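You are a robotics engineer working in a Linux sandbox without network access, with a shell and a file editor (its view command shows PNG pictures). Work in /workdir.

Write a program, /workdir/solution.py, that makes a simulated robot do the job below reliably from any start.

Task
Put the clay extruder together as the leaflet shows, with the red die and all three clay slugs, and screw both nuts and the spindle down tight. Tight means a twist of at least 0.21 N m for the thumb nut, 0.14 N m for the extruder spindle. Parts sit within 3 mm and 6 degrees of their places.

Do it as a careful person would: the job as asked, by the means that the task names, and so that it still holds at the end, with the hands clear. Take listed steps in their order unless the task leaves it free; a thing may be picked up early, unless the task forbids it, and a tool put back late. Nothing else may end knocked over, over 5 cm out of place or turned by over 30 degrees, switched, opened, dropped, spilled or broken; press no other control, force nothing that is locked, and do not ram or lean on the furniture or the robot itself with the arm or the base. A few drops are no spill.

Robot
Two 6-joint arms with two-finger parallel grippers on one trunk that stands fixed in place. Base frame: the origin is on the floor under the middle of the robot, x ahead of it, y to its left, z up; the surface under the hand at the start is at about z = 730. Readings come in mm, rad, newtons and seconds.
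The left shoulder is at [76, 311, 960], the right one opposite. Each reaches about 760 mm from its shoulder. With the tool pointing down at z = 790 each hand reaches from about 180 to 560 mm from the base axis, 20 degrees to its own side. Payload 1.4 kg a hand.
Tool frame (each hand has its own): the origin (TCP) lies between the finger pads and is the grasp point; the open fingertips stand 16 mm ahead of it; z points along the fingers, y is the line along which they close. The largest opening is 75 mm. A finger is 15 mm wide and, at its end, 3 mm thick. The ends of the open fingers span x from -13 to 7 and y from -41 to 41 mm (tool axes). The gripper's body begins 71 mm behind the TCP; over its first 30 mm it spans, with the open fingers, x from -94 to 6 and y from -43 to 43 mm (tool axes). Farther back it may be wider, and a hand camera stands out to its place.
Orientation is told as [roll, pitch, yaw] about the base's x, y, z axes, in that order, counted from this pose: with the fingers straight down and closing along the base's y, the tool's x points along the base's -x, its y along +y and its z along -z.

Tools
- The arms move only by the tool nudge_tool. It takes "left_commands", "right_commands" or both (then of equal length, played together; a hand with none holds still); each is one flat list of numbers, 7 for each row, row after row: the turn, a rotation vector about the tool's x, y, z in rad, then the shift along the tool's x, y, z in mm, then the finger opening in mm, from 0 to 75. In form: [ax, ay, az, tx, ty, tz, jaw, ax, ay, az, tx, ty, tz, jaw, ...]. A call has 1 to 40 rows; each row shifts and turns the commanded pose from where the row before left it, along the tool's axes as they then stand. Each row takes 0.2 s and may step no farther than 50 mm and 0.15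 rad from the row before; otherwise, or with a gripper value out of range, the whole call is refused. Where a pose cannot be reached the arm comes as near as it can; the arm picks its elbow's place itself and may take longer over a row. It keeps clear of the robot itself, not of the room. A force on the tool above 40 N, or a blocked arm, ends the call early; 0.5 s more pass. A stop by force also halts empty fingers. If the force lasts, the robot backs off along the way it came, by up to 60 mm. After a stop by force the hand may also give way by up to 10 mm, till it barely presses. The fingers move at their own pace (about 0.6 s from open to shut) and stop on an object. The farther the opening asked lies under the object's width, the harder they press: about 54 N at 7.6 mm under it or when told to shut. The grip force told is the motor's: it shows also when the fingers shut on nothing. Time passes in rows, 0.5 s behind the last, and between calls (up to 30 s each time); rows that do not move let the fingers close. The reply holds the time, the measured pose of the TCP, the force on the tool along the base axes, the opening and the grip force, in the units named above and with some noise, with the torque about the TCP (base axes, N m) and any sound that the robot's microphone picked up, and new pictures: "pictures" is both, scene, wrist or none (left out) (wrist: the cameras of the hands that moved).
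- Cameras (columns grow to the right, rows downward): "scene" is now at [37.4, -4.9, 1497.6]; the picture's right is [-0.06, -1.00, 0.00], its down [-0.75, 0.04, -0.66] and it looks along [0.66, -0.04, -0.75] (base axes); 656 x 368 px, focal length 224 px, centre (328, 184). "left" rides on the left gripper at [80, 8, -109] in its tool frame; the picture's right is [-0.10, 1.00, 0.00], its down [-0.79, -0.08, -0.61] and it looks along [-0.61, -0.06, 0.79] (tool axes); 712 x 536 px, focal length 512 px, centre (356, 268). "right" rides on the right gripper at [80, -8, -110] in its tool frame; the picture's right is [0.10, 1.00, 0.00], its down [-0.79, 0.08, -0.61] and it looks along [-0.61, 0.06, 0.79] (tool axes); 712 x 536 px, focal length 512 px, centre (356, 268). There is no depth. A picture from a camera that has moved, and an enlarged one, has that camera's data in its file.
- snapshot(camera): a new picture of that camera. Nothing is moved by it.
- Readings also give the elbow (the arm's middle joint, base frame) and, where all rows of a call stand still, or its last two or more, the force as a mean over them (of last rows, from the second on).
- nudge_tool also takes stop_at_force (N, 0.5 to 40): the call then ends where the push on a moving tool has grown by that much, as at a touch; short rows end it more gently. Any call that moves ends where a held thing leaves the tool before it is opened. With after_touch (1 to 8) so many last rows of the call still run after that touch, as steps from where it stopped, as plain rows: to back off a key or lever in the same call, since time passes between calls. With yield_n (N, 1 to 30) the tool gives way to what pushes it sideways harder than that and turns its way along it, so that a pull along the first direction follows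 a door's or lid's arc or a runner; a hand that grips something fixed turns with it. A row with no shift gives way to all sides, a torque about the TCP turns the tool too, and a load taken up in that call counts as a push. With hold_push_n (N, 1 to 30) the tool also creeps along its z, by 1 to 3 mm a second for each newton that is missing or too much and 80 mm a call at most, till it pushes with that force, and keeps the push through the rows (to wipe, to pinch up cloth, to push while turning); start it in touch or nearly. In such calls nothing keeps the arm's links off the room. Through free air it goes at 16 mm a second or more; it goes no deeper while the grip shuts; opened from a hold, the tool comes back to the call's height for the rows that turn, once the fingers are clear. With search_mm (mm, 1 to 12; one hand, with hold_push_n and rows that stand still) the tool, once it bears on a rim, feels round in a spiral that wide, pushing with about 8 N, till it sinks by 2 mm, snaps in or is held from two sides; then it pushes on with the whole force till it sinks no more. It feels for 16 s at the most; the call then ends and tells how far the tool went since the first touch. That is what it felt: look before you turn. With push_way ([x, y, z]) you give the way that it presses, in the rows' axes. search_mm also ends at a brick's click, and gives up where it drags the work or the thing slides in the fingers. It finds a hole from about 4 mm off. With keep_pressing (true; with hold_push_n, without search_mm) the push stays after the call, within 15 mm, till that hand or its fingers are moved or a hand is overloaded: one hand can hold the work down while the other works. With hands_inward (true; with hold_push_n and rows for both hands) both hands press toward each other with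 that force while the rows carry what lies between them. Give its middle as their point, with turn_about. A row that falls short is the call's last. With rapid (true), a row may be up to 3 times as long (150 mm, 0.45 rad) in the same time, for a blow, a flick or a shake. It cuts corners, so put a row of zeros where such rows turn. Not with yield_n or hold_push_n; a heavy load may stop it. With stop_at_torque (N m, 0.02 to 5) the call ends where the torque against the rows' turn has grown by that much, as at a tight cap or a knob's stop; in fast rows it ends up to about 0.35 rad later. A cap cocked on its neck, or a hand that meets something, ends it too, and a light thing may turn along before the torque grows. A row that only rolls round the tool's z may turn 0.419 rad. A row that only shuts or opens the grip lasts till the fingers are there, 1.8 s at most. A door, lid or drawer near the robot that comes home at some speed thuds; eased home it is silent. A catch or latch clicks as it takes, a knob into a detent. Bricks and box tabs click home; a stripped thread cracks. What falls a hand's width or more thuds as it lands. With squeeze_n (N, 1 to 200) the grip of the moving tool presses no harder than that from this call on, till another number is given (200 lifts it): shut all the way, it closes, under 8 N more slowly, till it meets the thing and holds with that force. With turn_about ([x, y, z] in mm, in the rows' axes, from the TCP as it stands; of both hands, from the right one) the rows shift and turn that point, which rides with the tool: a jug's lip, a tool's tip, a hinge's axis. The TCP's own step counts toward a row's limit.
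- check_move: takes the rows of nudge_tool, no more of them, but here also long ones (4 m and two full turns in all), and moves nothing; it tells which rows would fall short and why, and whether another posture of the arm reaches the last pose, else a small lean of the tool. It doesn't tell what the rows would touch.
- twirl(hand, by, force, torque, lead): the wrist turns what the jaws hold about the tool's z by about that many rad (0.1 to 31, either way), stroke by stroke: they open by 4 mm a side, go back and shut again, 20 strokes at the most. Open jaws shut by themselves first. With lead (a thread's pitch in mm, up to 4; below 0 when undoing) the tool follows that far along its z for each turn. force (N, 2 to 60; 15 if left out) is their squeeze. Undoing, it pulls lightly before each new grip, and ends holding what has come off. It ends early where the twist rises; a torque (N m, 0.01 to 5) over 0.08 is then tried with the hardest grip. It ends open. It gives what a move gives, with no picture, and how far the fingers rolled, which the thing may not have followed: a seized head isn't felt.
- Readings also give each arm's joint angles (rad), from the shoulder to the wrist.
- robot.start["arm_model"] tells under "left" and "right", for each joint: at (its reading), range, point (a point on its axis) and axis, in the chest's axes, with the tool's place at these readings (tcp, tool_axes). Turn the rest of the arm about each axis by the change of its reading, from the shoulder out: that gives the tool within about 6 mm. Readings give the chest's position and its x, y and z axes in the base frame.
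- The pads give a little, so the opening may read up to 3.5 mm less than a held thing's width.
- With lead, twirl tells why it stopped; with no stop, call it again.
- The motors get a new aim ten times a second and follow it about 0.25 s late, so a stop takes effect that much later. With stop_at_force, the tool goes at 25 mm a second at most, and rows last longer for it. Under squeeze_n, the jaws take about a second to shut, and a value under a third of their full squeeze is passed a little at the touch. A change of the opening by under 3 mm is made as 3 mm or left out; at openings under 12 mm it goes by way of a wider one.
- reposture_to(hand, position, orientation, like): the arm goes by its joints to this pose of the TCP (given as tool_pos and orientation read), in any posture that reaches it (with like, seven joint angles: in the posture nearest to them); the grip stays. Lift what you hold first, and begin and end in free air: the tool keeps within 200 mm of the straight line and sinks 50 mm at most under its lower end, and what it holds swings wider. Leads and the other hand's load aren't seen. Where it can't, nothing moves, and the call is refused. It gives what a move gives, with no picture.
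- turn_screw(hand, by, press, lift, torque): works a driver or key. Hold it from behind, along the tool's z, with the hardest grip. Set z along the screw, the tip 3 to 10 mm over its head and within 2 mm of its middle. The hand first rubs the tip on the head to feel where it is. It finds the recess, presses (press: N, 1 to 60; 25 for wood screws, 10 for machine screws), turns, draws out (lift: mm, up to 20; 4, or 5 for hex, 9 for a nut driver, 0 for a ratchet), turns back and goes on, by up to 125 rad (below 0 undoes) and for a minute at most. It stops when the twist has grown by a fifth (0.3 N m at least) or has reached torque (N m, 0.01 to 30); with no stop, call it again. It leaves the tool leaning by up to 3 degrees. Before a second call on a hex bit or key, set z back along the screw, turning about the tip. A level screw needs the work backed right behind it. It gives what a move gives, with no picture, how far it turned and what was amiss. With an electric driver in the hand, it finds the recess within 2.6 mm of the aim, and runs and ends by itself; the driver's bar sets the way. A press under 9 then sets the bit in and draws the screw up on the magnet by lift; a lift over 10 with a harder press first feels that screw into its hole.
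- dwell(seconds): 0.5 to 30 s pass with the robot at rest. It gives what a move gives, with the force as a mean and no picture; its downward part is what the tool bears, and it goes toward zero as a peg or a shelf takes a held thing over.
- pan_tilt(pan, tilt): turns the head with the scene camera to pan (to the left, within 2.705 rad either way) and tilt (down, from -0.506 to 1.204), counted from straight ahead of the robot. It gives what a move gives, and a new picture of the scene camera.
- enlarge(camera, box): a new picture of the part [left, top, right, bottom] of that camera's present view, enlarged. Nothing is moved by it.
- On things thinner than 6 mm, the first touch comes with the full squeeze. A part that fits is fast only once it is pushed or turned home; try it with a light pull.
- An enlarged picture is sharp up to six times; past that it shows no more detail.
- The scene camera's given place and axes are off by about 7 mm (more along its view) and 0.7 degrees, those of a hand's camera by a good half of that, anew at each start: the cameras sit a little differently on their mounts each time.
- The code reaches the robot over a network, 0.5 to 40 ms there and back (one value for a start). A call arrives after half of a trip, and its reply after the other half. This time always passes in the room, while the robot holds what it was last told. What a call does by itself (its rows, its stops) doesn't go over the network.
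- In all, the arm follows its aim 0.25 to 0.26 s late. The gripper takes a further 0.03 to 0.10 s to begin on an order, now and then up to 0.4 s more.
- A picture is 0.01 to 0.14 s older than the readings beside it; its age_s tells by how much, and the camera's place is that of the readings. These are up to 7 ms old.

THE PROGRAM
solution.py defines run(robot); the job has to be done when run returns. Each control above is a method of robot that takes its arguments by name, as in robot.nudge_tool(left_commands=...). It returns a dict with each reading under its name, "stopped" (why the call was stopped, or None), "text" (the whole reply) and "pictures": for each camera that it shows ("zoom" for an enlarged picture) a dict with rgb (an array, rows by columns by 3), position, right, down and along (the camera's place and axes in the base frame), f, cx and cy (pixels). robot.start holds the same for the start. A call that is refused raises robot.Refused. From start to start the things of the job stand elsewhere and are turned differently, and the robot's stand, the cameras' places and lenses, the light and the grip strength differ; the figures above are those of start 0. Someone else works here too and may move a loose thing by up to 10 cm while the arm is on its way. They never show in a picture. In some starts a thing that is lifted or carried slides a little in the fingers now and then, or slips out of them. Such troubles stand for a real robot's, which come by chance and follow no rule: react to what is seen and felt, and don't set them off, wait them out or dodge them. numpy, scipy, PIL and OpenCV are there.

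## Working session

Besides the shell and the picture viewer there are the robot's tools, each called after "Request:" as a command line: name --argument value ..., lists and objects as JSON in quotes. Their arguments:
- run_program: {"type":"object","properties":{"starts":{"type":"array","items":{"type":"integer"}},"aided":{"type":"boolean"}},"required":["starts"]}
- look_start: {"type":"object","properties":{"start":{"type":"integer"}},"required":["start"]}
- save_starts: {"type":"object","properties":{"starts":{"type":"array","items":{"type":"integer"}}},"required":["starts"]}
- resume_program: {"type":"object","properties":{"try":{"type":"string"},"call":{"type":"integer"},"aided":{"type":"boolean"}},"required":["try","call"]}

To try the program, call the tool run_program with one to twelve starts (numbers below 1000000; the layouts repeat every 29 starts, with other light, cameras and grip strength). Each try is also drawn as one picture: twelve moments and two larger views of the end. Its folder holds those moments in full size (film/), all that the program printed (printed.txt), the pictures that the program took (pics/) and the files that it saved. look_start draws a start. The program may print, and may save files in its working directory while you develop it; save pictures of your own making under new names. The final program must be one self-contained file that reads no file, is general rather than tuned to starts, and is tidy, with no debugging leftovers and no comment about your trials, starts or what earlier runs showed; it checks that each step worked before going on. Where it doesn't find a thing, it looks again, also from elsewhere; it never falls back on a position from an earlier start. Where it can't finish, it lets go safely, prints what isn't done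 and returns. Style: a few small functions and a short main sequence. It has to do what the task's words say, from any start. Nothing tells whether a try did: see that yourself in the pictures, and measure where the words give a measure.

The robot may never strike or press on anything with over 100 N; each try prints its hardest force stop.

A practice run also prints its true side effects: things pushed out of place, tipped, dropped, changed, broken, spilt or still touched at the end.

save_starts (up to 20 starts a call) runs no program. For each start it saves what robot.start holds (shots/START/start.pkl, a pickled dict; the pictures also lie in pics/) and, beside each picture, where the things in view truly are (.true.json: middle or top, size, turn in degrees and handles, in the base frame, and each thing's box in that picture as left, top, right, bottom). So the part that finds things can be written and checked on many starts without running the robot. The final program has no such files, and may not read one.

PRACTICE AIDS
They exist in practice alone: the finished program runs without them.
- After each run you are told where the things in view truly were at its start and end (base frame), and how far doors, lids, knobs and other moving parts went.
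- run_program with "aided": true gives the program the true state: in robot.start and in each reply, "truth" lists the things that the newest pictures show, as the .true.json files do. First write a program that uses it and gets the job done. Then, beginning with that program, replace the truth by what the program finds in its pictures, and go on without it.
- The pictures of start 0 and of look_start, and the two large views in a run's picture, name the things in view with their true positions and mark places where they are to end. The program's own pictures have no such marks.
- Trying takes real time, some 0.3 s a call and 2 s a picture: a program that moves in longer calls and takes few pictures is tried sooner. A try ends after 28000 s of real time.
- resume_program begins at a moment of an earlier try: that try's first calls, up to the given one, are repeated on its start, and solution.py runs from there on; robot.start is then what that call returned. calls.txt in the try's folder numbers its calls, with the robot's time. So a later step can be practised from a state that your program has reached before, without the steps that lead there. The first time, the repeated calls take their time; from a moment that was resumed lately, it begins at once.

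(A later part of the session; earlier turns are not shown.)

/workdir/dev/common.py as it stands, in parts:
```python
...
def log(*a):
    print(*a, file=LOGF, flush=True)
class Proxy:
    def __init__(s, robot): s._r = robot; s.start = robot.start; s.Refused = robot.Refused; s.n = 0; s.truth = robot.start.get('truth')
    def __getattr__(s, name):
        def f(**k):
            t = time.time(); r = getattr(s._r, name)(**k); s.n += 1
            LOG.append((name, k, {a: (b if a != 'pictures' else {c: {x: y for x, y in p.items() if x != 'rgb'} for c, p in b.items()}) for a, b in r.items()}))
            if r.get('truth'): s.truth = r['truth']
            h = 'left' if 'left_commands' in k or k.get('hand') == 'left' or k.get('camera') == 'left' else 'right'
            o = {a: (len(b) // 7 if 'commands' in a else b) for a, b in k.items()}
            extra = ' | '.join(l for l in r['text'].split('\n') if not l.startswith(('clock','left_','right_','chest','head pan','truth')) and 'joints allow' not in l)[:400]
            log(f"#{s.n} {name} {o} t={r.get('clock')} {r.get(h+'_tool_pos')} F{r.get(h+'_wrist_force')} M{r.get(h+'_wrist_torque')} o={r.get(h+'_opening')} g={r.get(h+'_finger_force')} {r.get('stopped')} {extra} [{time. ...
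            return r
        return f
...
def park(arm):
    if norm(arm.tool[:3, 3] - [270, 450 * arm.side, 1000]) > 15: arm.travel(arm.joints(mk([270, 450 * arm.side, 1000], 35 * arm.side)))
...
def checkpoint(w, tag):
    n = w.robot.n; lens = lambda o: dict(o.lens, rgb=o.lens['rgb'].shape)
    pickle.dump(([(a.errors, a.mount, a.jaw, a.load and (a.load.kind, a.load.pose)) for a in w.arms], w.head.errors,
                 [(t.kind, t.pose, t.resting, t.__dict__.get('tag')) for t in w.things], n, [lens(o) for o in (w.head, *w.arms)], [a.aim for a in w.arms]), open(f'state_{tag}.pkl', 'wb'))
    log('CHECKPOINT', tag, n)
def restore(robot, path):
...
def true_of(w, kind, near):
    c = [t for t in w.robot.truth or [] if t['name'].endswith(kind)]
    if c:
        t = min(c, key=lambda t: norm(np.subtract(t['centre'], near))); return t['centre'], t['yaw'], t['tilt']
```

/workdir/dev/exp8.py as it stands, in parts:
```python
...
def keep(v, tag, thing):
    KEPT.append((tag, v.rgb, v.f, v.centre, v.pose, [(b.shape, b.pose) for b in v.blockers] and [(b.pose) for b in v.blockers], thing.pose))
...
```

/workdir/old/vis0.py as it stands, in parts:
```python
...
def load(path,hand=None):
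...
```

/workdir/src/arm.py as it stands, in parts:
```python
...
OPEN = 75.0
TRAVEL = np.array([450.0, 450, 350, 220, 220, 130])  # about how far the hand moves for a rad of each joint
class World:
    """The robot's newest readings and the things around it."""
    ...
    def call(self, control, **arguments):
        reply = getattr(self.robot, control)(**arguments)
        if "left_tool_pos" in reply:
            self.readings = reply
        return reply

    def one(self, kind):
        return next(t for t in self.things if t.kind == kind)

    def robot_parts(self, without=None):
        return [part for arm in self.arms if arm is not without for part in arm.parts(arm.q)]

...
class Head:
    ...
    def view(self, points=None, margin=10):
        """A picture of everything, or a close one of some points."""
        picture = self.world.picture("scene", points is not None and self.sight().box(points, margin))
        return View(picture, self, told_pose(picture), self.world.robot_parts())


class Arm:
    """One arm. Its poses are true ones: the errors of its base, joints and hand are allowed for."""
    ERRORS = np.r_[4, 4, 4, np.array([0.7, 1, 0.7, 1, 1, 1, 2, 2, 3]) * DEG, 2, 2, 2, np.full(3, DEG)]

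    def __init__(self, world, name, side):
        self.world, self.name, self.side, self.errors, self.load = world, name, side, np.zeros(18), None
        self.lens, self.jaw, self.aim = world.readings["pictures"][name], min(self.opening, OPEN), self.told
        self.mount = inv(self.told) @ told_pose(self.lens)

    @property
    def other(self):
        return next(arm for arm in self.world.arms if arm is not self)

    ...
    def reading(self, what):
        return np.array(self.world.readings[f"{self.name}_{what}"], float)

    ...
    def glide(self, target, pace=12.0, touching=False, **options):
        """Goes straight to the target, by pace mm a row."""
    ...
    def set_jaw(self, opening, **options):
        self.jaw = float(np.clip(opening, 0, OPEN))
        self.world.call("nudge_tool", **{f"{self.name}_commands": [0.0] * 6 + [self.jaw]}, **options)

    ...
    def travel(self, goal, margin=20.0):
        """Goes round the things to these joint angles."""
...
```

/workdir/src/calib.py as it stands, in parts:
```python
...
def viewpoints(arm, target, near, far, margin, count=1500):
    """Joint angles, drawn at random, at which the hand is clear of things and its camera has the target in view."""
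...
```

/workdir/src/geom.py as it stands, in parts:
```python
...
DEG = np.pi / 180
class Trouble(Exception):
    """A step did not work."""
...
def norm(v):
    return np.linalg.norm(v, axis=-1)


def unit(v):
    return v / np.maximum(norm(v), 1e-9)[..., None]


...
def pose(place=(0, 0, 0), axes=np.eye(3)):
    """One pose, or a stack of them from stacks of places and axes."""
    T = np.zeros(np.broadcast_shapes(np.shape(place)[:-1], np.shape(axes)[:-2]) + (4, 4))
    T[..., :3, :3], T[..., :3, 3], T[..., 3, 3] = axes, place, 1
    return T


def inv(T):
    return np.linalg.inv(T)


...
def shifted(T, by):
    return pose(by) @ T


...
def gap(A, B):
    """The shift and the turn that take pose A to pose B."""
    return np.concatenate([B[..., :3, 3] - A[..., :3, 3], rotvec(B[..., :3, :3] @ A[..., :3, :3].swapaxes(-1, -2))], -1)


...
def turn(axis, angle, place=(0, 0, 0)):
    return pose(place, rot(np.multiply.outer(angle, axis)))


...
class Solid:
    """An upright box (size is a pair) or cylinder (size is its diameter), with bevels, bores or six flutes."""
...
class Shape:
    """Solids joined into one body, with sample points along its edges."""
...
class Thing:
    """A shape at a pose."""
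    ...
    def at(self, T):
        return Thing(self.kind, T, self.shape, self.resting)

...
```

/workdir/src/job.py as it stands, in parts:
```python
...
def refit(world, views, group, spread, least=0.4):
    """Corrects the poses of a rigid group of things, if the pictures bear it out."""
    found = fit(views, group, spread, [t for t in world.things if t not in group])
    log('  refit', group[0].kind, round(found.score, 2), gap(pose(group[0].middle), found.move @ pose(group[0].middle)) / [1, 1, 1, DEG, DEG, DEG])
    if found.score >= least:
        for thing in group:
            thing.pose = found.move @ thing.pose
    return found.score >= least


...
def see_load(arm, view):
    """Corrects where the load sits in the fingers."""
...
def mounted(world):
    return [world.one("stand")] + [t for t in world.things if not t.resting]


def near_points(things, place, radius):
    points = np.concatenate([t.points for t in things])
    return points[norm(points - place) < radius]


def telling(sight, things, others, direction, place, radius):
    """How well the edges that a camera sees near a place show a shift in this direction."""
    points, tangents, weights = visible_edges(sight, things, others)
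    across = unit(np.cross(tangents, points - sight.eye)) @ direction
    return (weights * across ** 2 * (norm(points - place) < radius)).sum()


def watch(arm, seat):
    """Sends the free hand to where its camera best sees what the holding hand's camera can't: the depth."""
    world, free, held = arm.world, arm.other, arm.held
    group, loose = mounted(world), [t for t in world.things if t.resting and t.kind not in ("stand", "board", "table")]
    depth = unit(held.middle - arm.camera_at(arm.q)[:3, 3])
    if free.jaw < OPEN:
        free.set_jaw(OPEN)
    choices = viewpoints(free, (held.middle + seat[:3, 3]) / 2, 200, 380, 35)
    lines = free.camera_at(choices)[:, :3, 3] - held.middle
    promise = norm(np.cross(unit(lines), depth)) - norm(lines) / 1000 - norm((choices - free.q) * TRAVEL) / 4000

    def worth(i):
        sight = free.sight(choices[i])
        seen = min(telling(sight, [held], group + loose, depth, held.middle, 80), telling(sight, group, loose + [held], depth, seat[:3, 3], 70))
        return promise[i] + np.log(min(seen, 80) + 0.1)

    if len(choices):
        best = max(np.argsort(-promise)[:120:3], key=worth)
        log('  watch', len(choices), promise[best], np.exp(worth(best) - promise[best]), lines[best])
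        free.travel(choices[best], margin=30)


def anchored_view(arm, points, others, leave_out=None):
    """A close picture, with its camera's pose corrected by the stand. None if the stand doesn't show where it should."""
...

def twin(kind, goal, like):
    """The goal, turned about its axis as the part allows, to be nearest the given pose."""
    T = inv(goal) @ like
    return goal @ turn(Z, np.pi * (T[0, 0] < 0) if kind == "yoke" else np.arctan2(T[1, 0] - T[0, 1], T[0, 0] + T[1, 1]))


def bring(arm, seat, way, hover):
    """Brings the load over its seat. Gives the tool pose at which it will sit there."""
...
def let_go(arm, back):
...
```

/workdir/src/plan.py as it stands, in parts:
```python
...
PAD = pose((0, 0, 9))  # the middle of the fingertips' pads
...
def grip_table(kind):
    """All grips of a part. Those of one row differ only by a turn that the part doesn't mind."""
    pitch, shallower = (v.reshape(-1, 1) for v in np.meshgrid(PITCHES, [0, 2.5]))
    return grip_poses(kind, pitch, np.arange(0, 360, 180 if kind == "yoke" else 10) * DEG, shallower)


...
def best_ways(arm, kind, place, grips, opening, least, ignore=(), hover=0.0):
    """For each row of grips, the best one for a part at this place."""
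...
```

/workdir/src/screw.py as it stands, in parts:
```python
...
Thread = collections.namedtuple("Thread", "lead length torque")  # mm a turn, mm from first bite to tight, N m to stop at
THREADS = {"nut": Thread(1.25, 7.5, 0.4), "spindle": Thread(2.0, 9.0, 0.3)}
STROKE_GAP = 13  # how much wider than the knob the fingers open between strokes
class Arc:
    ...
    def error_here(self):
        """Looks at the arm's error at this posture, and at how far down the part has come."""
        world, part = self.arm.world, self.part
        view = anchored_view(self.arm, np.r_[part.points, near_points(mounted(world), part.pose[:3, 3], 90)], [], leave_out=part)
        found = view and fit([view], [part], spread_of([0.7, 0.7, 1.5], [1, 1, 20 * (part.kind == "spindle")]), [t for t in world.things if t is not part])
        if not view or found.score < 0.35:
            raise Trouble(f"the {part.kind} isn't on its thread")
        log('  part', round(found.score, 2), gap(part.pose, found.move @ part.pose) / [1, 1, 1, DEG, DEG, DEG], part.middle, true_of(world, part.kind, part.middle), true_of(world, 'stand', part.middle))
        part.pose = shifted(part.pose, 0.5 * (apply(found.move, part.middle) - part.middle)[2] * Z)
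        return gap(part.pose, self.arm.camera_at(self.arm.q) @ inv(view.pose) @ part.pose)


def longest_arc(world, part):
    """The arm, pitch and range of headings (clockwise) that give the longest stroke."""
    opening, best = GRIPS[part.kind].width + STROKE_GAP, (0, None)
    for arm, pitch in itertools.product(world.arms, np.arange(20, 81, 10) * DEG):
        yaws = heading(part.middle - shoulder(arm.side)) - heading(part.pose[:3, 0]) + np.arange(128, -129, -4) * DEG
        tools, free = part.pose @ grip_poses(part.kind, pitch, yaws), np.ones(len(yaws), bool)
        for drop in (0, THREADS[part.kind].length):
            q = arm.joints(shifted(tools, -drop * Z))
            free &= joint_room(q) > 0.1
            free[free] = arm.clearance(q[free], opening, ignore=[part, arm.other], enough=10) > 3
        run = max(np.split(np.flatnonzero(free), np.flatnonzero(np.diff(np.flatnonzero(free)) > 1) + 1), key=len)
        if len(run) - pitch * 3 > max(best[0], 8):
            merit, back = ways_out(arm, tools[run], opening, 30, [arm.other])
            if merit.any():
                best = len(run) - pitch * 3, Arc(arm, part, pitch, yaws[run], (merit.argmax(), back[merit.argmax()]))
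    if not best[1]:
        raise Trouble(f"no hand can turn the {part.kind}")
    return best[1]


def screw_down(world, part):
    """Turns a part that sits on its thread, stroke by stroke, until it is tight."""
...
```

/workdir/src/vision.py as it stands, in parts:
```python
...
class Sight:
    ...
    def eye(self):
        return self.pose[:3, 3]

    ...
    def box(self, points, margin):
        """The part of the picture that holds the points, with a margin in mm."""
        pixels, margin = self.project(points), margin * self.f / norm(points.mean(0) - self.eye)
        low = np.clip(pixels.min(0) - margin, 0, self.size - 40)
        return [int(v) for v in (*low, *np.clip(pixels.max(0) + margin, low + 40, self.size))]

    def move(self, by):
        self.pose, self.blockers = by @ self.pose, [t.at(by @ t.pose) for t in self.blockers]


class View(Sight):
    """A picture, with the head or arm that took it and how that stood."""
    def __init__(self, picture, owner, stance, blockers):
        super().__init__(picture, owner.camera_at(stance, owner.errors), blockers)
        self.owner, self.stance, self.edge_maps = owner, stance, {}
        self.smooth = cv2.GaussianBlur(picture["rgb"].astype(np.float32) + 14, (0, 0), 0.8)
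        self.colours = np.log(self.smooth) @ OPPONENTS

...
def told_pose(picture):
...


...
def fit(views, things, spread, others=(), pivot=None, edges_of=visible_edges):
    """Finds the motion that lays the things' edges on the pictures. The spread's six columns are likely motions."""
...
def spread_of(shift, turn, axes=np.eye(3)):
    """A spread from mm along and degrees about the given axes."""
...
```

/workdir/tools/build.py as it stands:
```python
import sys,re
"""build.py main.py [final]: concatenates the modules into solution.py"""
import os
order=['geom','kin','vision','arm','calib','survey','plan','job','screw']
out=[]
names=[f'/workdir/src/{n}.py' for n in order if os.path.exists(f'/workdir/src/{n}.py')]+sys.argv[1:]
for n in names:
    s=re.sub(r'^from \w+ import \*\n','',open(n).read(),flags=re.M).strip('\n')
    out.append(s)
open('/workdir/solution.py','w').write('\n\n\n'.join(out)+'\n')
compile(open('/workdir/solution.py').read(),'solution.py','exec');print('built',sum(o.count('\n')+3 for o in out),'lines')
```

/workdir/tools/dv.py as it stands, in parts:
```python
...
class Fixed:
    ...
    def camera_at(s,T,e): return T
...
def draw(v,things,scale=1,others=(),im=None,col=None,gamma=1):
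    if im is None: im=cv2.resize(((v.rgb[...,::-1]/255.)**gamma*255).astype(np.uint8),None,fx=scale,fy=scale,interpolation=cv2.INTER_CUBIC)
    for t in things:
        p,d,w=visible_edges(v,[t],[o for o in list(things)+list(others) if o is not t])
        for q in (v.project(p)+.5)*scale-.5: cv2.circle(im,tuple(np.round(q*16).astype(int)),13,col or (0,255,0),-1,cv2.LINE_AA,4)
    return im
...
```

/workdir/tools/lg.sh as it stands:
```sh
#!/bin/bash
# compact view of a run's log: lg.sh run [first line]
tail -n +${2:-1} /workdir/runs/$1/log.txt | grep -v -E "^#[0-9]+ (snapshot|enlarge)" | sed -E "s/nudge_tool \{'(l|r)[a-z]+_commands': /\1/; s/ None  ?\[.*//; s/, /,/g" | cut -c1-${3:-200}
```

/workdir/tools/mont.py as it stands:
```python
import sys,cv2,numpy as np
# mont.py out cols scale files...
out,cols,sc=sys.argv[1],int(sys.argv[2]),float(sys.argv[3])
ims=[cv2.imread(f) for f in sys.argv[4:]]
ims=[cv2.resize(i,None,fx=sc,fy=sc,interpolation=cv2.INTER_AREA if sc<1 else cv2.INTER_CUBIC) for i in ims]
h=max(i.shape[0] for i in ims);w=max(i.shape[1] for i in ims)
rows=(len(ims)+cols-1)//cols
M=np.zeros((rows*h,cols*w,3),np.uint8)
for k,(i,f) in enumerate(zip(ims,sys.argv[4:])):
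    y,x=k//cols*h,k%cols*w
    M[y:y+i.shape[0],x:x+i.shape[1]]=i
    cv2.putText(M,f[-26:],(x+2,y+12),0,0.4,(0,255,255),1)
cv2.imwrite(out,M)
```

```bash
cd /workdir && python - <<'E'
import re
s=open('src/job.py').read()
a=s.index('def watch(');b=s.index('def twin(')
s=s[:a]+'''def watch(arm, seat, depth):
    """Sends the free hand to where its camera best sees the load shift in this direction."""
    world, free, held = arm.world, arm.other, arm.held
    group, loose = mounted(world), [t for t in world.things if t.resting and t.kind not in ("stand", "board", "table")]
    foot = held.pose[:3, 3]
    if free.jaw < OPEN:
        free.set_jaw(OPEN)
    choices = np.r_[[free.q], viewpoints(free, (foot + seat[:3, 3]) / 2, 200, 380, 35)]
    lines = free.camera_at(choices)[:, :3, 3] - foot
    promise = 2 * norm(np.cross(unit(lines), depth)) - norm(lines) / 1000 - norm((choices - free.q) * TRAVEL) / 3000

    def worth(i):
        sight = free.sight(choices[i])
        seen = min(telling(sight, [held], group + loose, depth, foot, 60), telling(sight, group, loose + [held], depth, seat[:3, 3], 70))
        return promise[i] + np.log(min(seen, 60) + 0.1) + 0.3 * (i == 0)

    best = max([0, *np.argsort(-promise)[:120:3]], key=worth)
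    log('  watch', len(choices), best, promise[best], np.exp(worth(best) - promise[best]), lines[best])
    if best:
        free.travel(choices[best], margin=30)


def anchor(world, view, place, others=(), leave_out=None):
    """Corrects a picture's camera pose by the stand. Tells whether enough of the stand shows for that."""
    group = [t for t in mounted(world) if t is not leave_out]
    found = fit([view], group, spread_of(2, 0.4), [*others, *(t for t in world.things if t not in group)], pivot=place)
    firm = np.linalg.eigvalsh(inv(inv(found.firmness + inv(spread_of(2, 0.4)) ** 2)[:3, :3])) ** -0.5
    log('  anchor', view.owner.name, round(found.score, 2), gap(pose(place), found.move @ pose(place)) / [1, 1, 1, DEG, DEG, DEG], firm)
    if found.score < 0.45 or firm[1] > 0.5:
        return False
    view.move(inv(found.move))
    return True


def sight_load(arm, seat):
    """Where the load truly is, as two pictures from different sides show it against the stand."""
    world = arm.world
    points = np.r_[arm.held.points, near_points(mounted(world), seat[:3, 3], 70)]
    view = arm.view(points)
    see_load(arm, view)
    views = [view] if anchor(world, view, seat[:3, 3], [arm.held]) else []
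    tool = view.pose @ inv(arm.mount)
    pad, held = (tool @ PAD)[:3, 3], arm.load.at(tool @ arm.load.pose)
    for _ in range(4):
        watch(arm, seat, unit(seat[:3, 3] - (views or [view])[-1].eye))
        view = arm.other.view(points)
        if anchor(world, view, seat[:3, 3], [held]):
            views.append(view)
        if len(views) == 2:
            break
    else:
        raise Trouble("the stand isn't where it was")
    found = fit(views, [held], spread_of(2, [0.7, 2, 0.7], tool[:3, :3]), world.things, pivot=pad)
    log('  load2', round(found.score, 2), gap(pose(pad), found.move @ pose(pad)) @ np.kron(np.eye(2), tool[:3, :3]) / [1, 1, 1, DEG, DEG, DEG])
    if found.score < 0.4:
        raise Trouble(f"the {held.kind} isn't in the fingers as it should be")
    return found.move @ held.pose


'''+s[b:]
s=s.replace("    watch(arm, seat)\n","")
open('src/job.py','w').write(s)
s=open('src/screw.py').read()
s=s.replace('''        view = anchored_view(self.arm, np.r_[part.points, near_points(mounted(world), part.pose[:3, 3], 90)], [], leave_out=part)
        found = view and fit(''','''        view = self.arm.view(np.r_[part.points, near_points(mounted(world), part.pose[:3, 3], 90)])
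        anchor(world, view, part.middle, leave_out=part)
        found = fit(''').replace("if not view or found.score","if found.score").replace("enough=10) > 3","enough=10) > 2")
open('src/screw.py','w').write(s)
s=open('src/vision.py').read()
s=s.replace("        self.owner, self.stance, self.edge_maps = owner, stance, {}","        self.owner, self.stance, self.edge_maps = owner, stance, {}")
open('src/vision.py','w').write(s)
s=open('tools/dv.py').read()
s=s.replace("((v.rgb[...,::-1]/255.)**gamma*255)","((np.clip(v.smooth[...,::-1]-14,0,255)/255.)**gamma*255)")
open('tools/dv.py','w').write(s)
E
cat > dev/exp11.py <<'E'
def main(robot):
    w = restore(robot, '025_start22/state_spindle_taken.pkl'); st = w.one('stand'); arm = w.arms[1]
    seat = st.pose @ pose((0, 0, 165))
    rows = grip_table('spindle'); g = inv(arm.load.pose)
    ways = best_ways(arm, 'spindle', seat, (turn(Z, np.arange(0, 360, 10) * DEG) @ g)[None], 49, 30, [arm.other], 25)
    log(ways)
    tool = bring(arm, seat, ways[0], 25)
    checkpoint(w, 'spindle_hover')
    def tell(tag):
        arm.other.view(); log(tag, gap(tool, arm.tool) / [1, 1, 1, DEG, DEG, DEG], arm.reading('wrist_force'), true_of(w, 'spindle', seat[:3, 3]), true_of(w, 'stand', seat[:3, 3]))
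    for h in (22, 19, 17, 17, 14, 11, 8, 5, 2, 0, -2, -4):
        arm.glide(shifted(tool, h * Z), 3, touching=h < 8); tell(h)
    checkpoint(w, 'spindle_in')
E
python tools/build.py dev/common.py dev/exp11.py
```

```text
built 1291 lines
```

Request:
resume_program --try "025_start22" --call 677 --aided true

```text
start 22: the program ran to its end; ended at 953 s after 33 calls; force stops 0; side effects: extruder spindle is still touched; picture: runs/026_start22/film.png
truly, at the start (base frame, mm): extruder stand middle [470.0, -35.0, 834.0], turned -90.0 degrees; extruder die middle [514.0, 345.0, 737.0], turned 115.0 degrees; extruder barrel middle [412.0, 181.0, 784.0], turned -1.0 degrees; clay slug middle [561.0, 67.0, 753.0], turned -175.0 degrees; clay slug middle [474.0, 78.0, 753.0], turned -179.0 degrees; clay slug middle [556.0, 180.0, 753.0], turned -168.0 degrees; extruder piston middle [471.0, -280.0, 753.0], turned 167.0 degrees; extruder yoke middle [544.0, -261.0, 752.0], turned -108.0 degrees; thumb nut middle [364.0, -80.0, 751.0], turned -88.0 degrees; thumb nut middle [552.0, -101.0, 751.0], turned 1.0 degrees; extruder spindle middle [343.0, -333.0, 745.0], turned 148.0 degrees; extruder die middle [394.0, 258.0, 749.0], turned -90.0 degrees; extruder board middle [470.0, -35.0, 753.0], turned -90.0 degrees; extruder die middle [546.0, 258.0, 749.0], turned -90.0 degrees
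truly, at the end (base frame, mm): extruder stand middle [471.0, -35.0, 834.0], turned -90.0 degrees; extruder barrel middle [472.0, -34.0, 841.0], turned -40.0 degrees; extruder piston middle [472.0, -34.0, 886.0], turned -72.0 degrees; extruder yoke middle [472.0, -35.0, 912.0], turned -90.0 degrees; thumb nut middle [471.0, -91.0, 926.0], turned -96.0 degrees; thumb nut middle [471.0, 21.0, 926.0], turned -64.0 degrees; extruder spindle middle [472.0, -35.0, 962.0], turned -140.0 degrees; extruder die middle [546.0, 258.0, 749.0], turned -90.0 degrees; extruder board middle [470.0, -35.0, 753.0], turned -90.0 degrees; extruder die middle [394.0, 258.0, 749.0], turned -90.0 degrees; leaflet middle [778.0, -114.0, 863.0], turned -87.0 degrees
```

```bash
cd /workdir && tools/lg.sh 026_start22 1 220; ls runs/026_start22/pics | grep png | tr '\n' ' '
```

```text
[Way(merit=np.float64(1.0718986787492888),grip=array([[ 0.22,-0.77,-0.6 , 5.59],
       [-0.26,-0.64, 0.72,-6.48],
       [-0.94, 0.  ,-0.34,94.4 ],
       [ 0.  , 0.  , 0.  , 1.  ]]),back=np.float64(30.0))]
#678 r24} t=929.7 [444.5,-62.4,1030.4] F[1.1,0.4,-0.8] M[-0.01,0.0,0.03] o=44.9 g=57.1
  load 0.71 [-0.13 -0.1   0.1   0.1  -0.22 -0.05]
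#680 r4} t=931.2 [463.7,-43.1,1022.6] F[-0.9,-0.7,-1.9] M[-0.01,-0.03,0.01] o=44.9 g=57.1
  load 0.67 [-0.02 -0.    0.    0.07 -0.18 -0.09]
  anchor right 0.0 [0. 0. 0. 0. 0. 0.] [2. 2. 2.]
#682 l1} t=932.4 [271.9,449.2,999.7] F[0.0,0.0,0.3] M[0.03,-0.03,-0.04] o=74.8 g=0.1
  watch 239 60 1.547520700365013 60.10000000000004 [-154.92  196.95   30.56]
#683 l18} t=937.8 [406.3,68.5,933.9] F[-0.3,-0.4,-2.1] M[-0.01,-0.03,0.01] o=74.8 g=0.2
  anchor left 0.8 [ 0.26 -0.95 -0.58 -0.24 -0.16 -0.43] [0.39 0.07 0.04]
  watch 260 126 1.1778814356267497 60.09999999999999 [ 76.77 277.51 -62.86]
#685 l13} t=942.8 [529.8,107.4,876.1] F[-1.3,0.2,0.7] M[0.01,0.01,0.0] o=74.8 g=0.1
  anchor left 0.77 [1.94 1.42 1.31 0.07 0.04 0.5 ] [0.57 0.1  0.06]
  load2 0.55 [-0.69  0.    0.56 -0.03  1.18  0.18]
  truth ([469.0,-37.0,982.0],-141.0,1) [468.12 -35.94 982.7 ] 1.3047745358929448
CHECKPOINT spindle_hover 686
#687 r2} t=944.2 [465.8,-42.8,1020.0] F[-1.3,-0.2,-1.2] M[-0.05,0.03,-0.01] o=44.9 g=57.0
22 [ 0.75 -0.41 22.51  0.09 -0.34 -0.15] [-1.3 -0.2 -1.2] ([471.0,-35.0,980.0],-141.0,1) ([471.0,-35.0,834.0],-90.0,0)
#689 r2} t=945.2 [464.5,-42.4,1017.2] F[-0.2,-0.4,-1.6] M[-0.04,0.02,0.03] o=44.9 g=57.0
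19 [-0.51 -0.02 19.69 -0.02 -0.2   0.03] [-0.2 -0.4 -1.6] ([471.0,-35.0,977.0],-141.0,1) ([471.0,-35.0,834.0],-90.0,0)
#691 r1} t=946.0 [465.6,-42.5,1014.4] F[-0.3,-0.6,-1.1] M[0.02,-0.01,0.01] o=44.9 g=56.8
17 [ 0.63 -0.14 16.87 -0.05  0.28 -0.23] [-0.3 -0.6 -1.1] ([470.0,-34.0,974.0],-141.0,0) ([471.0,-35.0,834.0],-90.0,0)
#693 r1} t=946.7 [464.4,-42.2,1013.6] F[2.5,0.7,-1.7] M[-0.05,0.0,-0.02] o=44.9 g=57.1
17 [-0.58  0.14 16.07  0.16  0.   -0.01] [ 2.5  0.7 -1.7] ([470.0,-35.0,973.0],-141.0,1) ([471.0,-35.0,834.0],-90.0,0)
#695 r1} t=947.4 [465.0,-42.7,1012.2] F[-0.6,0.5,0.0] M[-0.02,0.03,0.0] o=44.9 g=57.3
14 [ 0.02 -0.39 14.69  0.21 -0.1  -0.13] [-0.6  0.5  0. ] ([470.0,-35.0,972.0],-141.0,1) ([471.0,-35.0,834.0],-90.0,0)
#697 r2} t=948.4 [464.8,-41.1,1009.3] F[0.0,0.0,-0.8] M[-0.03,0.05,-0.02] o=44.9 g=56.6
11 [-0.12  1.22 11.76  0.01  0.19  0.22] [ 0.   0.  -0.8] ([471.0,-34.0,969.0],-140.0,1) ([471.0,-35.0,834.0],-90.0,0)
#699 r2} t=949.3 [465.5,-42.5,1005.0] F[0.3,1.0,-0.3] M[-0.01,-0.01,-0.02] o=44.9 g=56.8
8 [ 0.61 -0.23  7.48  0.    0.25  0.1 ] [ 0.3  1.  -0.3] ([470.0,-34.0,965.0],-140.0,0) ([471.0,-35.0,834.0],-90.0,0)
#701 r1} t=950.0 [465.7,-42.5,1002.1] F[-0.2,0.6,0.9] M[-0.12,0.16,-0.05] o=44.9 g=56.9
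5 [ 0.83 -0.25  4.6  -0.12  0.13  0.02] [-0.2  0.6  0.9] ([471.0,-35.0,961.0],-140.0,0) ([471.0,-35.0,834.0],-90.0,0)
#703 r2} t=950.9 [465.4,-41.5,1001.3] F[-2.4,-3.3,4.0] M[-0.01,0.2,-0.02] o=44.9 g=56.7
2 [ 0.5   0.73  3.8   0.01 -0.13  0.07] [-2.4 -3.3  4. ] ([471.0,-35.0,961.0],-140.0,0) ([471.0,-35.0,834.0],-90.0,0)
#705 r1} t=951.7 [465.6,-41.5,1000.8] F[-4.5,-3.6,5.9] M[0.05,0.1,0.0] o=44.9 g=57.0
0 [ 0.69  0.71  3.32  0.16 -0.31  0.07] [-4.5 -3.6  5.9] ([471.0,-35.0,961.0],-140.0,0) ([471.0,-35.0,834.0],-90.0,0)
#707 r1} t=952.4 [466.1,-41.5,1000.5] F[-7.6,-5.6,5.6] M[0.05,0.1,-0.05] o=44.9 g=56.9
-2 [ 1.15  0.69  3.04  0.47 -0.61  0.1 ] [-7.6 -5.6  5.6] ([471.0,-35.0,962.0],-140.0,0) ([471.0,-35.0,834.0],-90.0,0)
#709 r1} t=953.1 [466.4,-40.8,1000.4] F[-6.8,-5.4,6.1] M[0.12,0.14,0.03] o=44.9 g=56.9
-4 [ 1.43  1.38  2.95  0.59 -0.75  0.04] [-6.8 -5.4  6.1] ([472.0,-35.0,962.0],-140.0,0) ([471.0,-35.0,834.0],-90.0,0)
CHECKPOINT spindle_in 710
739_zoom.png 741_zoom.png 743_zoom.png 746_zoom.png 749_zoom.png 751_left.png 753_left.png 755_left.png 757_left.png 759_left.png 761_left.png 763_left.png 765_left.png 767_left.png 769_left.png 771_left.png 773_left.png 
```

```bash
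cd /workdir && python tools/mont.py /tmp/m.png 2 0.8 runs/026_start22/pics/746_zoom.png runs/026_start22/pics/749_zoom.png runs/026_start22/pics/751_left.png runs/026_start22/pics/773_left.png
cat > dev/exp11.py <<'E'
def main(robot):
    w = restore(robot, '026_start22/state_spindle_in.pkl'); st = w.one('stand'); arm = w.arms[1]
    seat = st.pose @ pose((0, 0, 169))
    arm.glide(shifted(arm.tool, -1 * Z), touching=True)
    part = let_go(arm, 40); part.pose = twin('spindle', seat, part.pose)
    arm.other.view(); log('  truth', true_of(w, 'spindle', part.middle), part.middle)
    checkpoint(w, 'spindle_on')
    screw_down(w, part)
    checkpoint(w, 'spindle_done')
    arm.view(); log('  truth', true_of(w, 'spindle', part.middle), true_of(w, 'piston', part.middle), part.middle)
E
sed -i 's/"spindle": Thread(2.0, 9.0, 0.3)/"spindle": Thread(2.0, 13.0, 0.3)/' src/screw.py
python tools/build.py dev/common.py dev/exp11.py
```

```text
built 1288 lines
```

View /tmp/m.png

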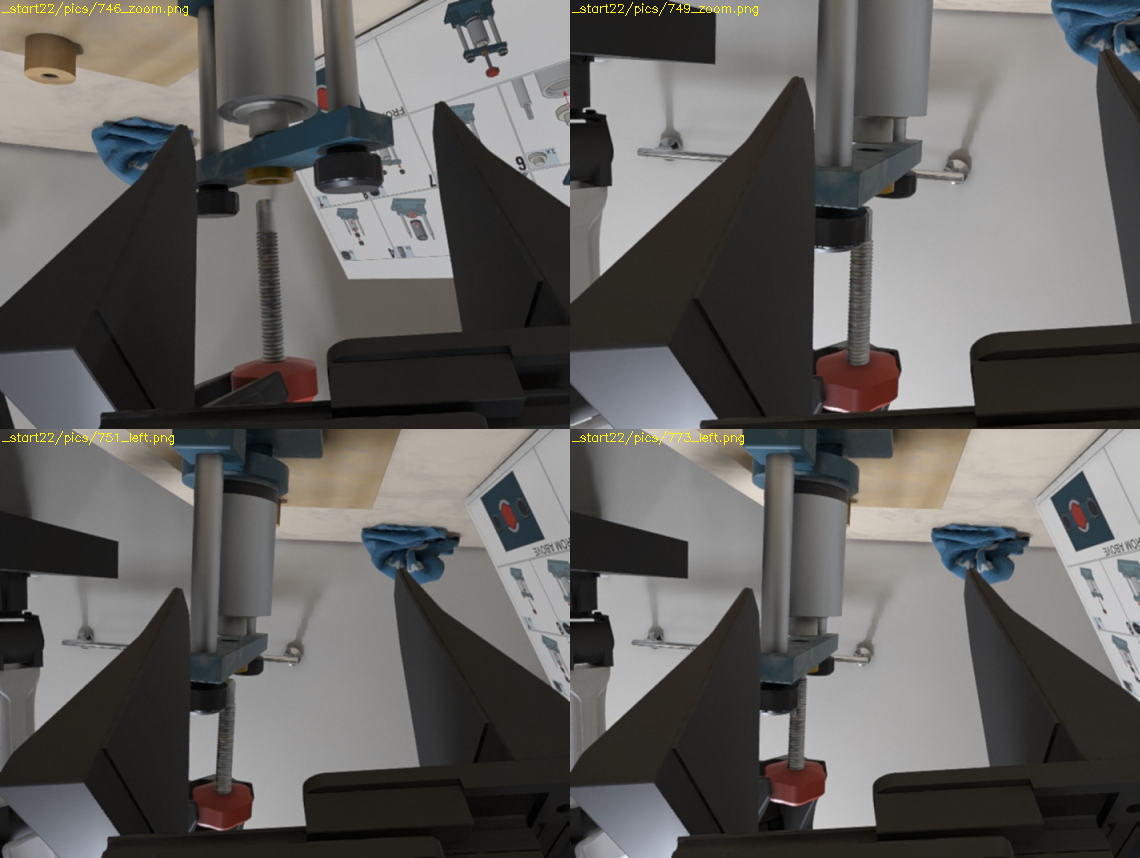

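Request:
resume_program --try "026_start22" --call 710 --aided true

```text
start 22: the program ran to its end; ended at 1176 s after 124 calls; force stops 0; side effects: none; picture: runs/027_start22/film.png
truly, at the start (base frame, mm): extruder stand middle [470.0, -35.0, 834.0], turned -90.0 degrees; extruder die middle [514.0, 345.0, 737.0], turned 115.0 degrees; extruder barrel middle [412.0, 181.0, 784.0], turned -1.0 degrees; clay slug middle [561.0, 67.0, 753.0], turned -175.0 degrees; clay slug middle [474.0, 78.0, 753.0], turned -179.0 degrees; clay slug middle [556.0, 180.0, 753.0], turned -168.0 degrees; extruder piston middle [471.0, -280.0, 753.0], turned 167.0 degrees; extruder yoke middle [544.0, -261.0, 752.0], turned -108.0 degrees; thumb nut middle [364.0, -80.0, 751.0], turned -88.0 degrees; thumb nut middle [552.0, -101.0, 751.0], turned 1.0 degrees; extruder spindle middle [343.0, -333.0, 745.0], turned 148.0 degrees; extruder die middle [394.0, 258.0, 749.0], turned -90.0 degrees; extruder board middle [470.0, -35.0, 753.0], turned -90.0 degrees; extruder die middle [546.0, 258.0, 749.0], turned -90.0 degrees
truly, at the end (base frame, mm): extruder stand middle [471.0, -34.0, 834.0], turned -90.0 degrees; extruder barrel middle [472.0, -34.0, 841.0], turned -40.0 degrees; extruder piston middle [472.0, -34.0, 886.0], turned -72.0 degrees; extruder yoke middle [471.0, -35.0, 912.0], turned -90.0 degrees; thumb nut middle [471.0, -90.0, 925.0], turned -96.0 degrees; thumb nut middle [471.0, 22.0, 925.0], turned -64.0 degrees; extruder spindle middle [471.0, -35.0, 949.0], turned -137.0 degrees; extruder board middle [471.0, -35.0, 753.0], turned -90.0 degrees; extruder die middle [395.0, 258.0, 749.0], turned -90.0 degrees; leaflet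 middle [778.0, -114.0, 863.0], turned -87.0 degrees; extruder die middle [547.0, 258.0, 749.0], turned -90.0 degrees
```

```bash
cd /workdir && tools/lg.sh 027_start22 1 190 | grep -E "ARC|STROKE|part|truth|stop_at|opened" | tail -52; grep -i -E "crack|click|sound|thud" runs/027_start22/log.txt | head
```

```text
  part 0.68 [  0.58   0.33  -0.1    0.26   0.12 -13.66] [470.   -35.   960.44] ([471.0,-35.0,961.0],84.0,0) ([471.0,-35.0,834.0],-90.0,0)
#734 r18,'stop_at_torque': 0.2} t=996.0 [470.5,-33.4,1008.1] F[0.1,-1.3,0.2] M[0.16,-0.07,0.03] o=45.0 g=22.0
  STROKE 1 True 136.0
  part 0.69 [ 0.24  0.47 -0.01  0.36  0.13 22.57] [470.   -35.   959.63] ([471.0,-35.0,960.0],-52.0,0) ([471.0,-35.0,834.0],-90.0,0)
#740 r18,'stop_at_torque': 0.2} t=1007.7 [469.6,-32.8,1006.7] F[-0.4,-3.2,0.0] M[0.05,0.1,0.06] o=45.0 g=20.9
  STROKE 2 True 136.0
  part 0.75 [ 0.4   0.22  0.24 -0.13 -0.03 11.46] [470.   -35.   958.87] ([471.0,-35.0,959.0],173.0,0) ([471.0,-35.0,834.0],-90.0,0)
#746 r18,'stop_at_torque': 0.2} t=1019.5 [470.4,-33.2,1005.1] F[-4.1,-3.8,-0.9] M[0.37,-0.2,-0.03] o=45.1 g=21.2
  STROKE 3 True 136.0
  part 0.7 [ 0.59  0.3  -0.19  0.44  0.09 -2.32] [470.   -35.   958.24] ([471.0,-35.0,958.0],37.0,0) ([471.0,-35.0,834.0],-90.0,0)
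#752 r18,'stop_at_torque': 0.2} t=1031.1 [470.3,-33.6,1005.2] F[1.0,0.0,-0.2] M[-0.13,-0.04,0.03] o=45.2 g=21.6
  STROKE 4 True 136.0
  part 0.74 [  0.54   0.07  -0.22   0.4   -0.16 -17.02] [470.   -35.   957.39] ([471.0,-35.0,958.0],-99.0,0) ([471.0,-35.0,834.0],-90.0,0)
#758 r18,'stop_at_torque': 0.2} t=1042.7 [469.8,-32.7,1002.8] F[-1.6,-4.0,0.4] M[0.03,-0.07,0.03] o=45.3 g=21.9
  STROKE 5 True 136.0
  part 0.64 [ 0.32  0.48 -0.08  0.22 -0.2  23.67] [470.   -35.   956.52] ([471.0,-35.0,957.0],125.0,0) ([471.0,-34.0,834.0],-90.0,0)
#764 r18,'stop_at_torque': 0.2} t=1054.2 [470.1,-33.3,1003.8] F[0.8,-0.8,0.7] M[-0.07,0.09,-0.04] o=45.2 g=22.0
  STROKE 6 True 136.0
  part 0.77 [-0.18 -0.05 -0.08  0.32 -0.1  10.15] [470.   -35.   955.72] ([471.0,-35.0,956.0],-11.0,0) ([471.0,-34.0,834.0],-90.0,0)
#770 r18,'stop_at_torque': 0.2} t=1065.7 [469.8,-33.5,1002.8] F[-2.3,-3.8,-0.4] M[0.13,-0.05,0.04] o=45.4 g=17.7
  STROKE 7 True 136.0
  part 0.74 [-0.28 -0.09  0.12  0.26 -0.1  -5.51] [470.   -35.   954.93] ([471.0,-35.0,955.0],-146.0,0) ([471.0,-34.0,834.0],-90.0,0)
#776 r18,'stop_at_torque': 0.2} t=1077.2 [469.9,-32.8,1001.4] F[-2.9,-2.9,-0.3] M[0.22,-0.22,0.01] o=45.3 g=21.7
  STROKE 8 True 136.0
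  part 0.58 [ 1.18  0.79  0.1   0.58 -0.71 -6.76] [470.   -35.   954.23] ([471.0,-35.0,955.0],77.0,0) ([471.0,-34.0,834.0],-90.0,0)
#782 r18,'stop_at_torque': 0.2} t=1089.0 [470.1,-34.1,1001.4] F[-2.3,-3.7,0.0] M[0.04,-0.16,0.08] o=45.4 g=17.1
  STROKE 9 True 136.0
  part 0.71 [-0.28  0.19  0.27 -0.17 -0.35 17.45] [470.   -35.   953.52] ([471.0,-35.0,954.0],-58.0,0) ([471.0,-34.0,834.0],-90.0,0)
#788 r18,'stop_at_torque': 0.2} t=1100.5 [470.1,-33.9,1000.1] F[-1.9,-2.5,0.5] M[0.04,-0.12,-0.03] o=45.3 g=21.4
  STROKE 10 True 136.0
  part 0.73 [ 0.64  0.39 -0.23  0.5   0.01  5.86] [470.  -35.  952.9] ([471.0,-35.0,953.0],166.0,0) ([471.0,-34.0,834.0],-90.0,0)
#794 r18,'stop_at_torque': 0.2} t=1112.3 [471.1,-33.6,999.2] F[-2.8,-4.2,0.0] M[0.13,-0.22,0.01] o=45.2 g=21.8
  STROKE 11 True 136.0
  part 0.73 [-0.18 -0.11  0.01  0.25 -0.1  -9.61] [470.   -35.   952.03] ([471.0,-35.0,952.0],30.0,0) ([471.0,-34.0,834.0],-90.0,0)
#800 r18,'stop_at_torque': 0.2} t=1123.9 [470.3,-34.0,997.9] F[-1.9,-2.4,-0.7] M[0.13,-0.06,0.03] o=45.3 g=22.3
  STROKE 12 True 136.0
  part 0.72 [-0.72  0.05  0.29  0.08  0.29 21.  ] [470.   -35.   951.27] ([471.0,-35.0,952.0],-107.0,0) ([471.0,-34.0,834.0],-90.0,0)
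#806 r18,'stop_at_torque': 0.2} t=1135.8 [470.3,-33.2,998.7] F[-2.3,-2.2,0.0] M[0.08,0.02,0.05] o=45.1 g=21.4
  STROKE 13 True 136.0
  part 0.75 [-0.42 -0.12  0.19 -0.24 -0.24 14.05] [470.   -35.   950.67] ([471.0,-35.0,951.0],117.0,0) ([471.0,-34.0,834.0],-90.0,0)
#812 r18,'stop_at_torque': 0.2} t=1147.3 [470.9,-33.2,997.7] F[-2.8,-3.2,0.2] M[0.12,-0.21,0.01] o=45.0 g=21.4
  STROKE 14 True 136.0
  part 0.76 [-0.24  0.21 -0.24  0.57 -0.05  0.09] [470. -35. 950.] ([471.0,-35.0,950.0],-21.0,0) ([471.0,-34.0,834.0],-90.0,0)
#818 r18,'stop_at_torque': 0.2} t=1158.4 [468.2,-35.1,994.8] F[0.3,2.2,2.3] M[-0.03,0.08,-0.26] o=44.8 g=22.5 stopped in row 16 (right hand): the torque grew by the amount asked; the command
  STROKE 15 False 112.0
  part 0.78 [-0.56  0.64 -0.06  0.82  0.14  5.49] [470.   -35.   949.26] ([471.0,-35.0,949.0],-135.0,0) ([471.0,-34.0,834.0],-90.0,0)
#824 r35,'stop_at_torque': 0.3} t=1166.7 [470.4,-46.6,994.8] F[-2.2,-0.4,-0.8] M[0.19,-0.19,-0.19] o=44.4 g=56.1 stopped in row 3 (right hand): the torque grew by the amount asked; the comma
  STROKE 16 False 4.000000000000005
  part 0.77 [-0.48  0.05  0.23 -0.17 -0.04 -0.18] [470.  -35.  949.2] ([471.0,-35.0,949.0],-139.0,0) ([471.0,-34.0,834.0],-90.0,0)
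#830 r35,'stop_at_torque': 0.3} t=1171.8 [470.6,-46.2,994.7] F[-4.6,-0.1,-0.5] M[0.26,-0.22,-0.23] o=44.4 g=55.8 stopped in row 3 (right hand): the torque grew by the amount asked; the comma
  STROKE 17 False 0.0
  truth ([471.0,-35.0,949.0],-137.0,0) ([472.0,-34.0,886.0],-72.0,0) [470.   -35.   949.32]
```

```bash
cd /workdir && python - <<'E'
import pickle
for n in range(29):
    s=pickle.load(open(f'shots/{n}/start.pkl','rb'));p=s['pictures']['scene']
    print(n,[round(v) for v in s['left_tool_pos']],[round(v) for v in s['right_tool_pos']],[round(v) for v in p['position']],round(p['f']),s['head pan, tilt'],end=' || ' if n%2==0 else '\n')
E
cat tools/ls_truth.py | head -20; python -c "
import json;print(json.load(open('/workdir/shots/14/pics/000_scene.true.json')))" | cut -c1-900
```

```text
0 [257, 467, 982] [317, -105, 983] [37, -5, 1498] 224 [-0.058, 0.852] || 1 [250, 476, 984] [261, -83, 1013] [30, 9, 1489] 263 [0.117, 0.956]
2 [277, 439, 983] [297, -153, 983] [30, 2, 1488] 300 [0.021, 0.97] || 3 [273, 284, 1010] [273, -3, 983] [25, 16, 1484] 272 [0.22, 1.019]
4 [257, 469, 983] [315, -111, 984] [27, 11, 1486] 248 [0.145, 1.007] || 5 [259, 461, 1025] [302, -142, 1017] [27, 6, 1485] 247 [0.084, 1.018]
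6 [251, 474, 983] [315, -112, 984] [37, 11, 1498] 243 [0.127, 0.846] || 7 [293, 162, 983] [270, -44, 983] [16, -4, 1475] 231 [-0.061, 1.155]
8 [228, 494, 1008] [270, -46, 983] [21, -10, 1480] 267 [-0.152, 1.089] || 9 [250, 475, 982] [270, -447, 981] [32, 0, 1490] 286 [0.0, 0.944]
10 [256, 465, 981] [311, -122, 984] [24, 12, 1483] 259 [0.171, 1.04] || 11 [241, 483, 982] [276, -436, 981] [19, -11, 1478] 302 [-0.164, 1.112]
12 [300, 148, 983] [316, -112, 983] [29, -8, 1488] 243 [-0.099, 0.977] || 13 [266, 452, 1016] [305, -135, 984] [29, 1, 1487] 226 [0.016, 0.981]
14 [319, 99, 983] [327, -222, 983] [24, -10, 1483] 293 [-0.138, 1.045] || 15 [319, 234, 1018] [273, -13, 984] [23, 5, 1481] 230 [0.079, 1.068]
16 [288, 418, 1003] [291, -164, 983] [27, -14, 1486] 288 [-0.182, 0.993] || 17 [245, 474, 1018] [310, -126, 984] [29, -9, 1488] 293 [-0.122, 0.979]
18 [251, 472, 983] [308, -129, 984] [22, 12, 1481] 233 [0.176, 1.07] || 19 [273, 448, 981] [337, -206, 983] [20, -10, 1479] 276 [-0.147, 1.101]
20 [282, 428, 983] [333, -212, 984] [34, -19, 1495] 226 [-0.234, 0.88] || 21 [255, 469, 983] [317, -104, 983] [24, 14, 1483] 266 [0.204, 1.044]
22 [286, 424, 981] [318, -233, 1022] [26, -12, 1485] 239 [-0.171, 1.009] || 23 [269, 448, 1022] [248, -471, 1014] [30, 4, 1482] 275 [0.051, 1.011]
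24 [264, 458, 983] [299, -149, 984] [32, 3, 1490] 279 [0.038, 0.946] || 25 [300, 144, 985] [309, -126, 984] [30, 2, 1488] 275 [0.033, 0.974]
26 [257, 467, 981] [266, -457, 983] [29, -6, 1488] 247 [-0.08, 0.977] || 27 [284, 427, 984] [324, -226, 984] [31, 0, 1489] 284 [0.0, 0.962]
28 [261, 458, 1027] [308, -129, 983] [27, 0, 1485] 223 [-0.007, 1.012] || import json,pickle
for s in range(29):
    t=json.load(open(f'shots/{s}/pics/000_scene.true.json'))['things']
    st=pickle.load(open(f'shots/{s}/start.pkl','rb'))
    print('START',s,'L',st['left_tool_pos'],'R',st['right_tool_pos'],st['head pan, tilt'], st['chest position'], st['pictures']['scene']['f'],st['pictures']['left']['f'])
    for x in t:
        print('   ',x['name'].replace('extruder ',''),[int(v) for v in x['centre']],int(x['yaw']),x['tilt'],end=';')
    print()
{'time_s': 0.0, 'things': [{'name': 'extruder stand', 'centre': [420.0, -85.0, 834.0], 'size': [156.0, 104.0, 184.0], 'yaw': -90.0, 'tilt': 0, 'foot_top_z': [742.0, 926.0], 'box': [305, 147, 365, 209]}, {'name': 'extruder die', 'centre': [432.0, 291.0, 737.0], 'size': [46.0, 46.0, 14.0], 'yaw': -74.0, 'tilt': 0, 'foot_top_z': [730.0, 744.0], 'box': [192, 197, 210, 214]}, {'name': 'extruder barrel', 'centre': [385.0, 126.0, 784.0], 'size': [55.0, 55.0, 84.0], 'yaw': -90.0, 'tilt': 0, 'foot_top_z': [742.0, 826.0], 'box': [243, 188, 271, 221]}, {'name': 'clay slug', 'centre': [542.0, 26.0, 748.0], 'size': [38.0, 38.0, 22.0], 'yaw': 113.0, 'tilt': 27, 'foot_top_z': [727.0, 769.0], 'box': [285, 153, 299, 165]}, {'name': 'clay slug', 'centre': [473.0, 53.0, 753.0], 'size': [38.0, 38.0, 22.0], 'yaw': -116.0, 'tilt': 0, 'foot_top_z': [742.0, 764.0], 'box': [277, 171, 291, 186]}, {'name': 'clay s
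```

```bash
cd /workdir && python - <<'E'
s=open('src/arm.py').read()
s=s.replace('''        return View(picture, self, told_pose(picture), self.world.robot_parts())

''','''        return View(picture, self, told_pose(picture), self.world.robot_parts())

    def mosaic(self, points):
        """One sharp picture of a wide area, pieced together from enlargements."""
        sight = self.sight()
        tile, (low, high) = sight.size // 4, np.reshape(sight.box(points, 0), (2, 2))
        counts = -((low - high) // tile)
        corner = np.clip((low + high - counts * tile) // 2, 0, sight.size - counts * tile)
        rows = [[self.world.picture("scene", (corner + tile * [[i, j], [i + 1, j + 1]]).ravel().tolist())
                 for i in range(counts[0])] for j in range(counts[1])]
        picture = dict(rows[0][0], rgb=np.vstack([np.hstack([p["rgb"] for p in row]) for row in rows]))
        log('PICTURE', self.world.robot.keep(picture))
        return View(picture, self, told_pose(picture), self.world.robot_parts())

''',1)
open('src/arm.py','w').write(s)
s=open('dev/common.py').read()
s=s.replace("    def __getattr__(s, name):","    def keep(s, picture): pickle.dump((picture, s.truth, s.last), open(f'mosaic_{s.n}.pkl', 'wb')); return s.n\n    def __getattr__(s, name):")
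s=s.replace("            if r.get('truth'): s.truth = r['truth']","            if r.get('truth'): s.truth = r['truth']\n            if 'left_tool_pos' in r: s.last = {a: b for a, b in r.items() if a != 'pictures'}")
open('dev/common.py','w').write(s)
E
cat > dev/exp12.py <<'E'
def main(robot):
    w = World(robot); w.things = [Thing('clutter', pose((720, 0, 730)), Shape(Solid((700, 1200), 0, 200), spacing=200))]
    for a in w.arms: park(a)
    w.head.lens = w.call('pan_tilt', pan=0, tilt=0.95)['pictures']['scene']; truth = robot.truth
    w.head.mosaic(np.array([(x, y, z) for x in (260, 720) for y in (-500, 500) for z in (730, 800)]))
    pickle.dump((w.head.lens, truth), open('overview.pkl', 'wb'))
E
python tools/build.py dev/common.py dev/exp12.py
```

```text
built 1298 lines
```

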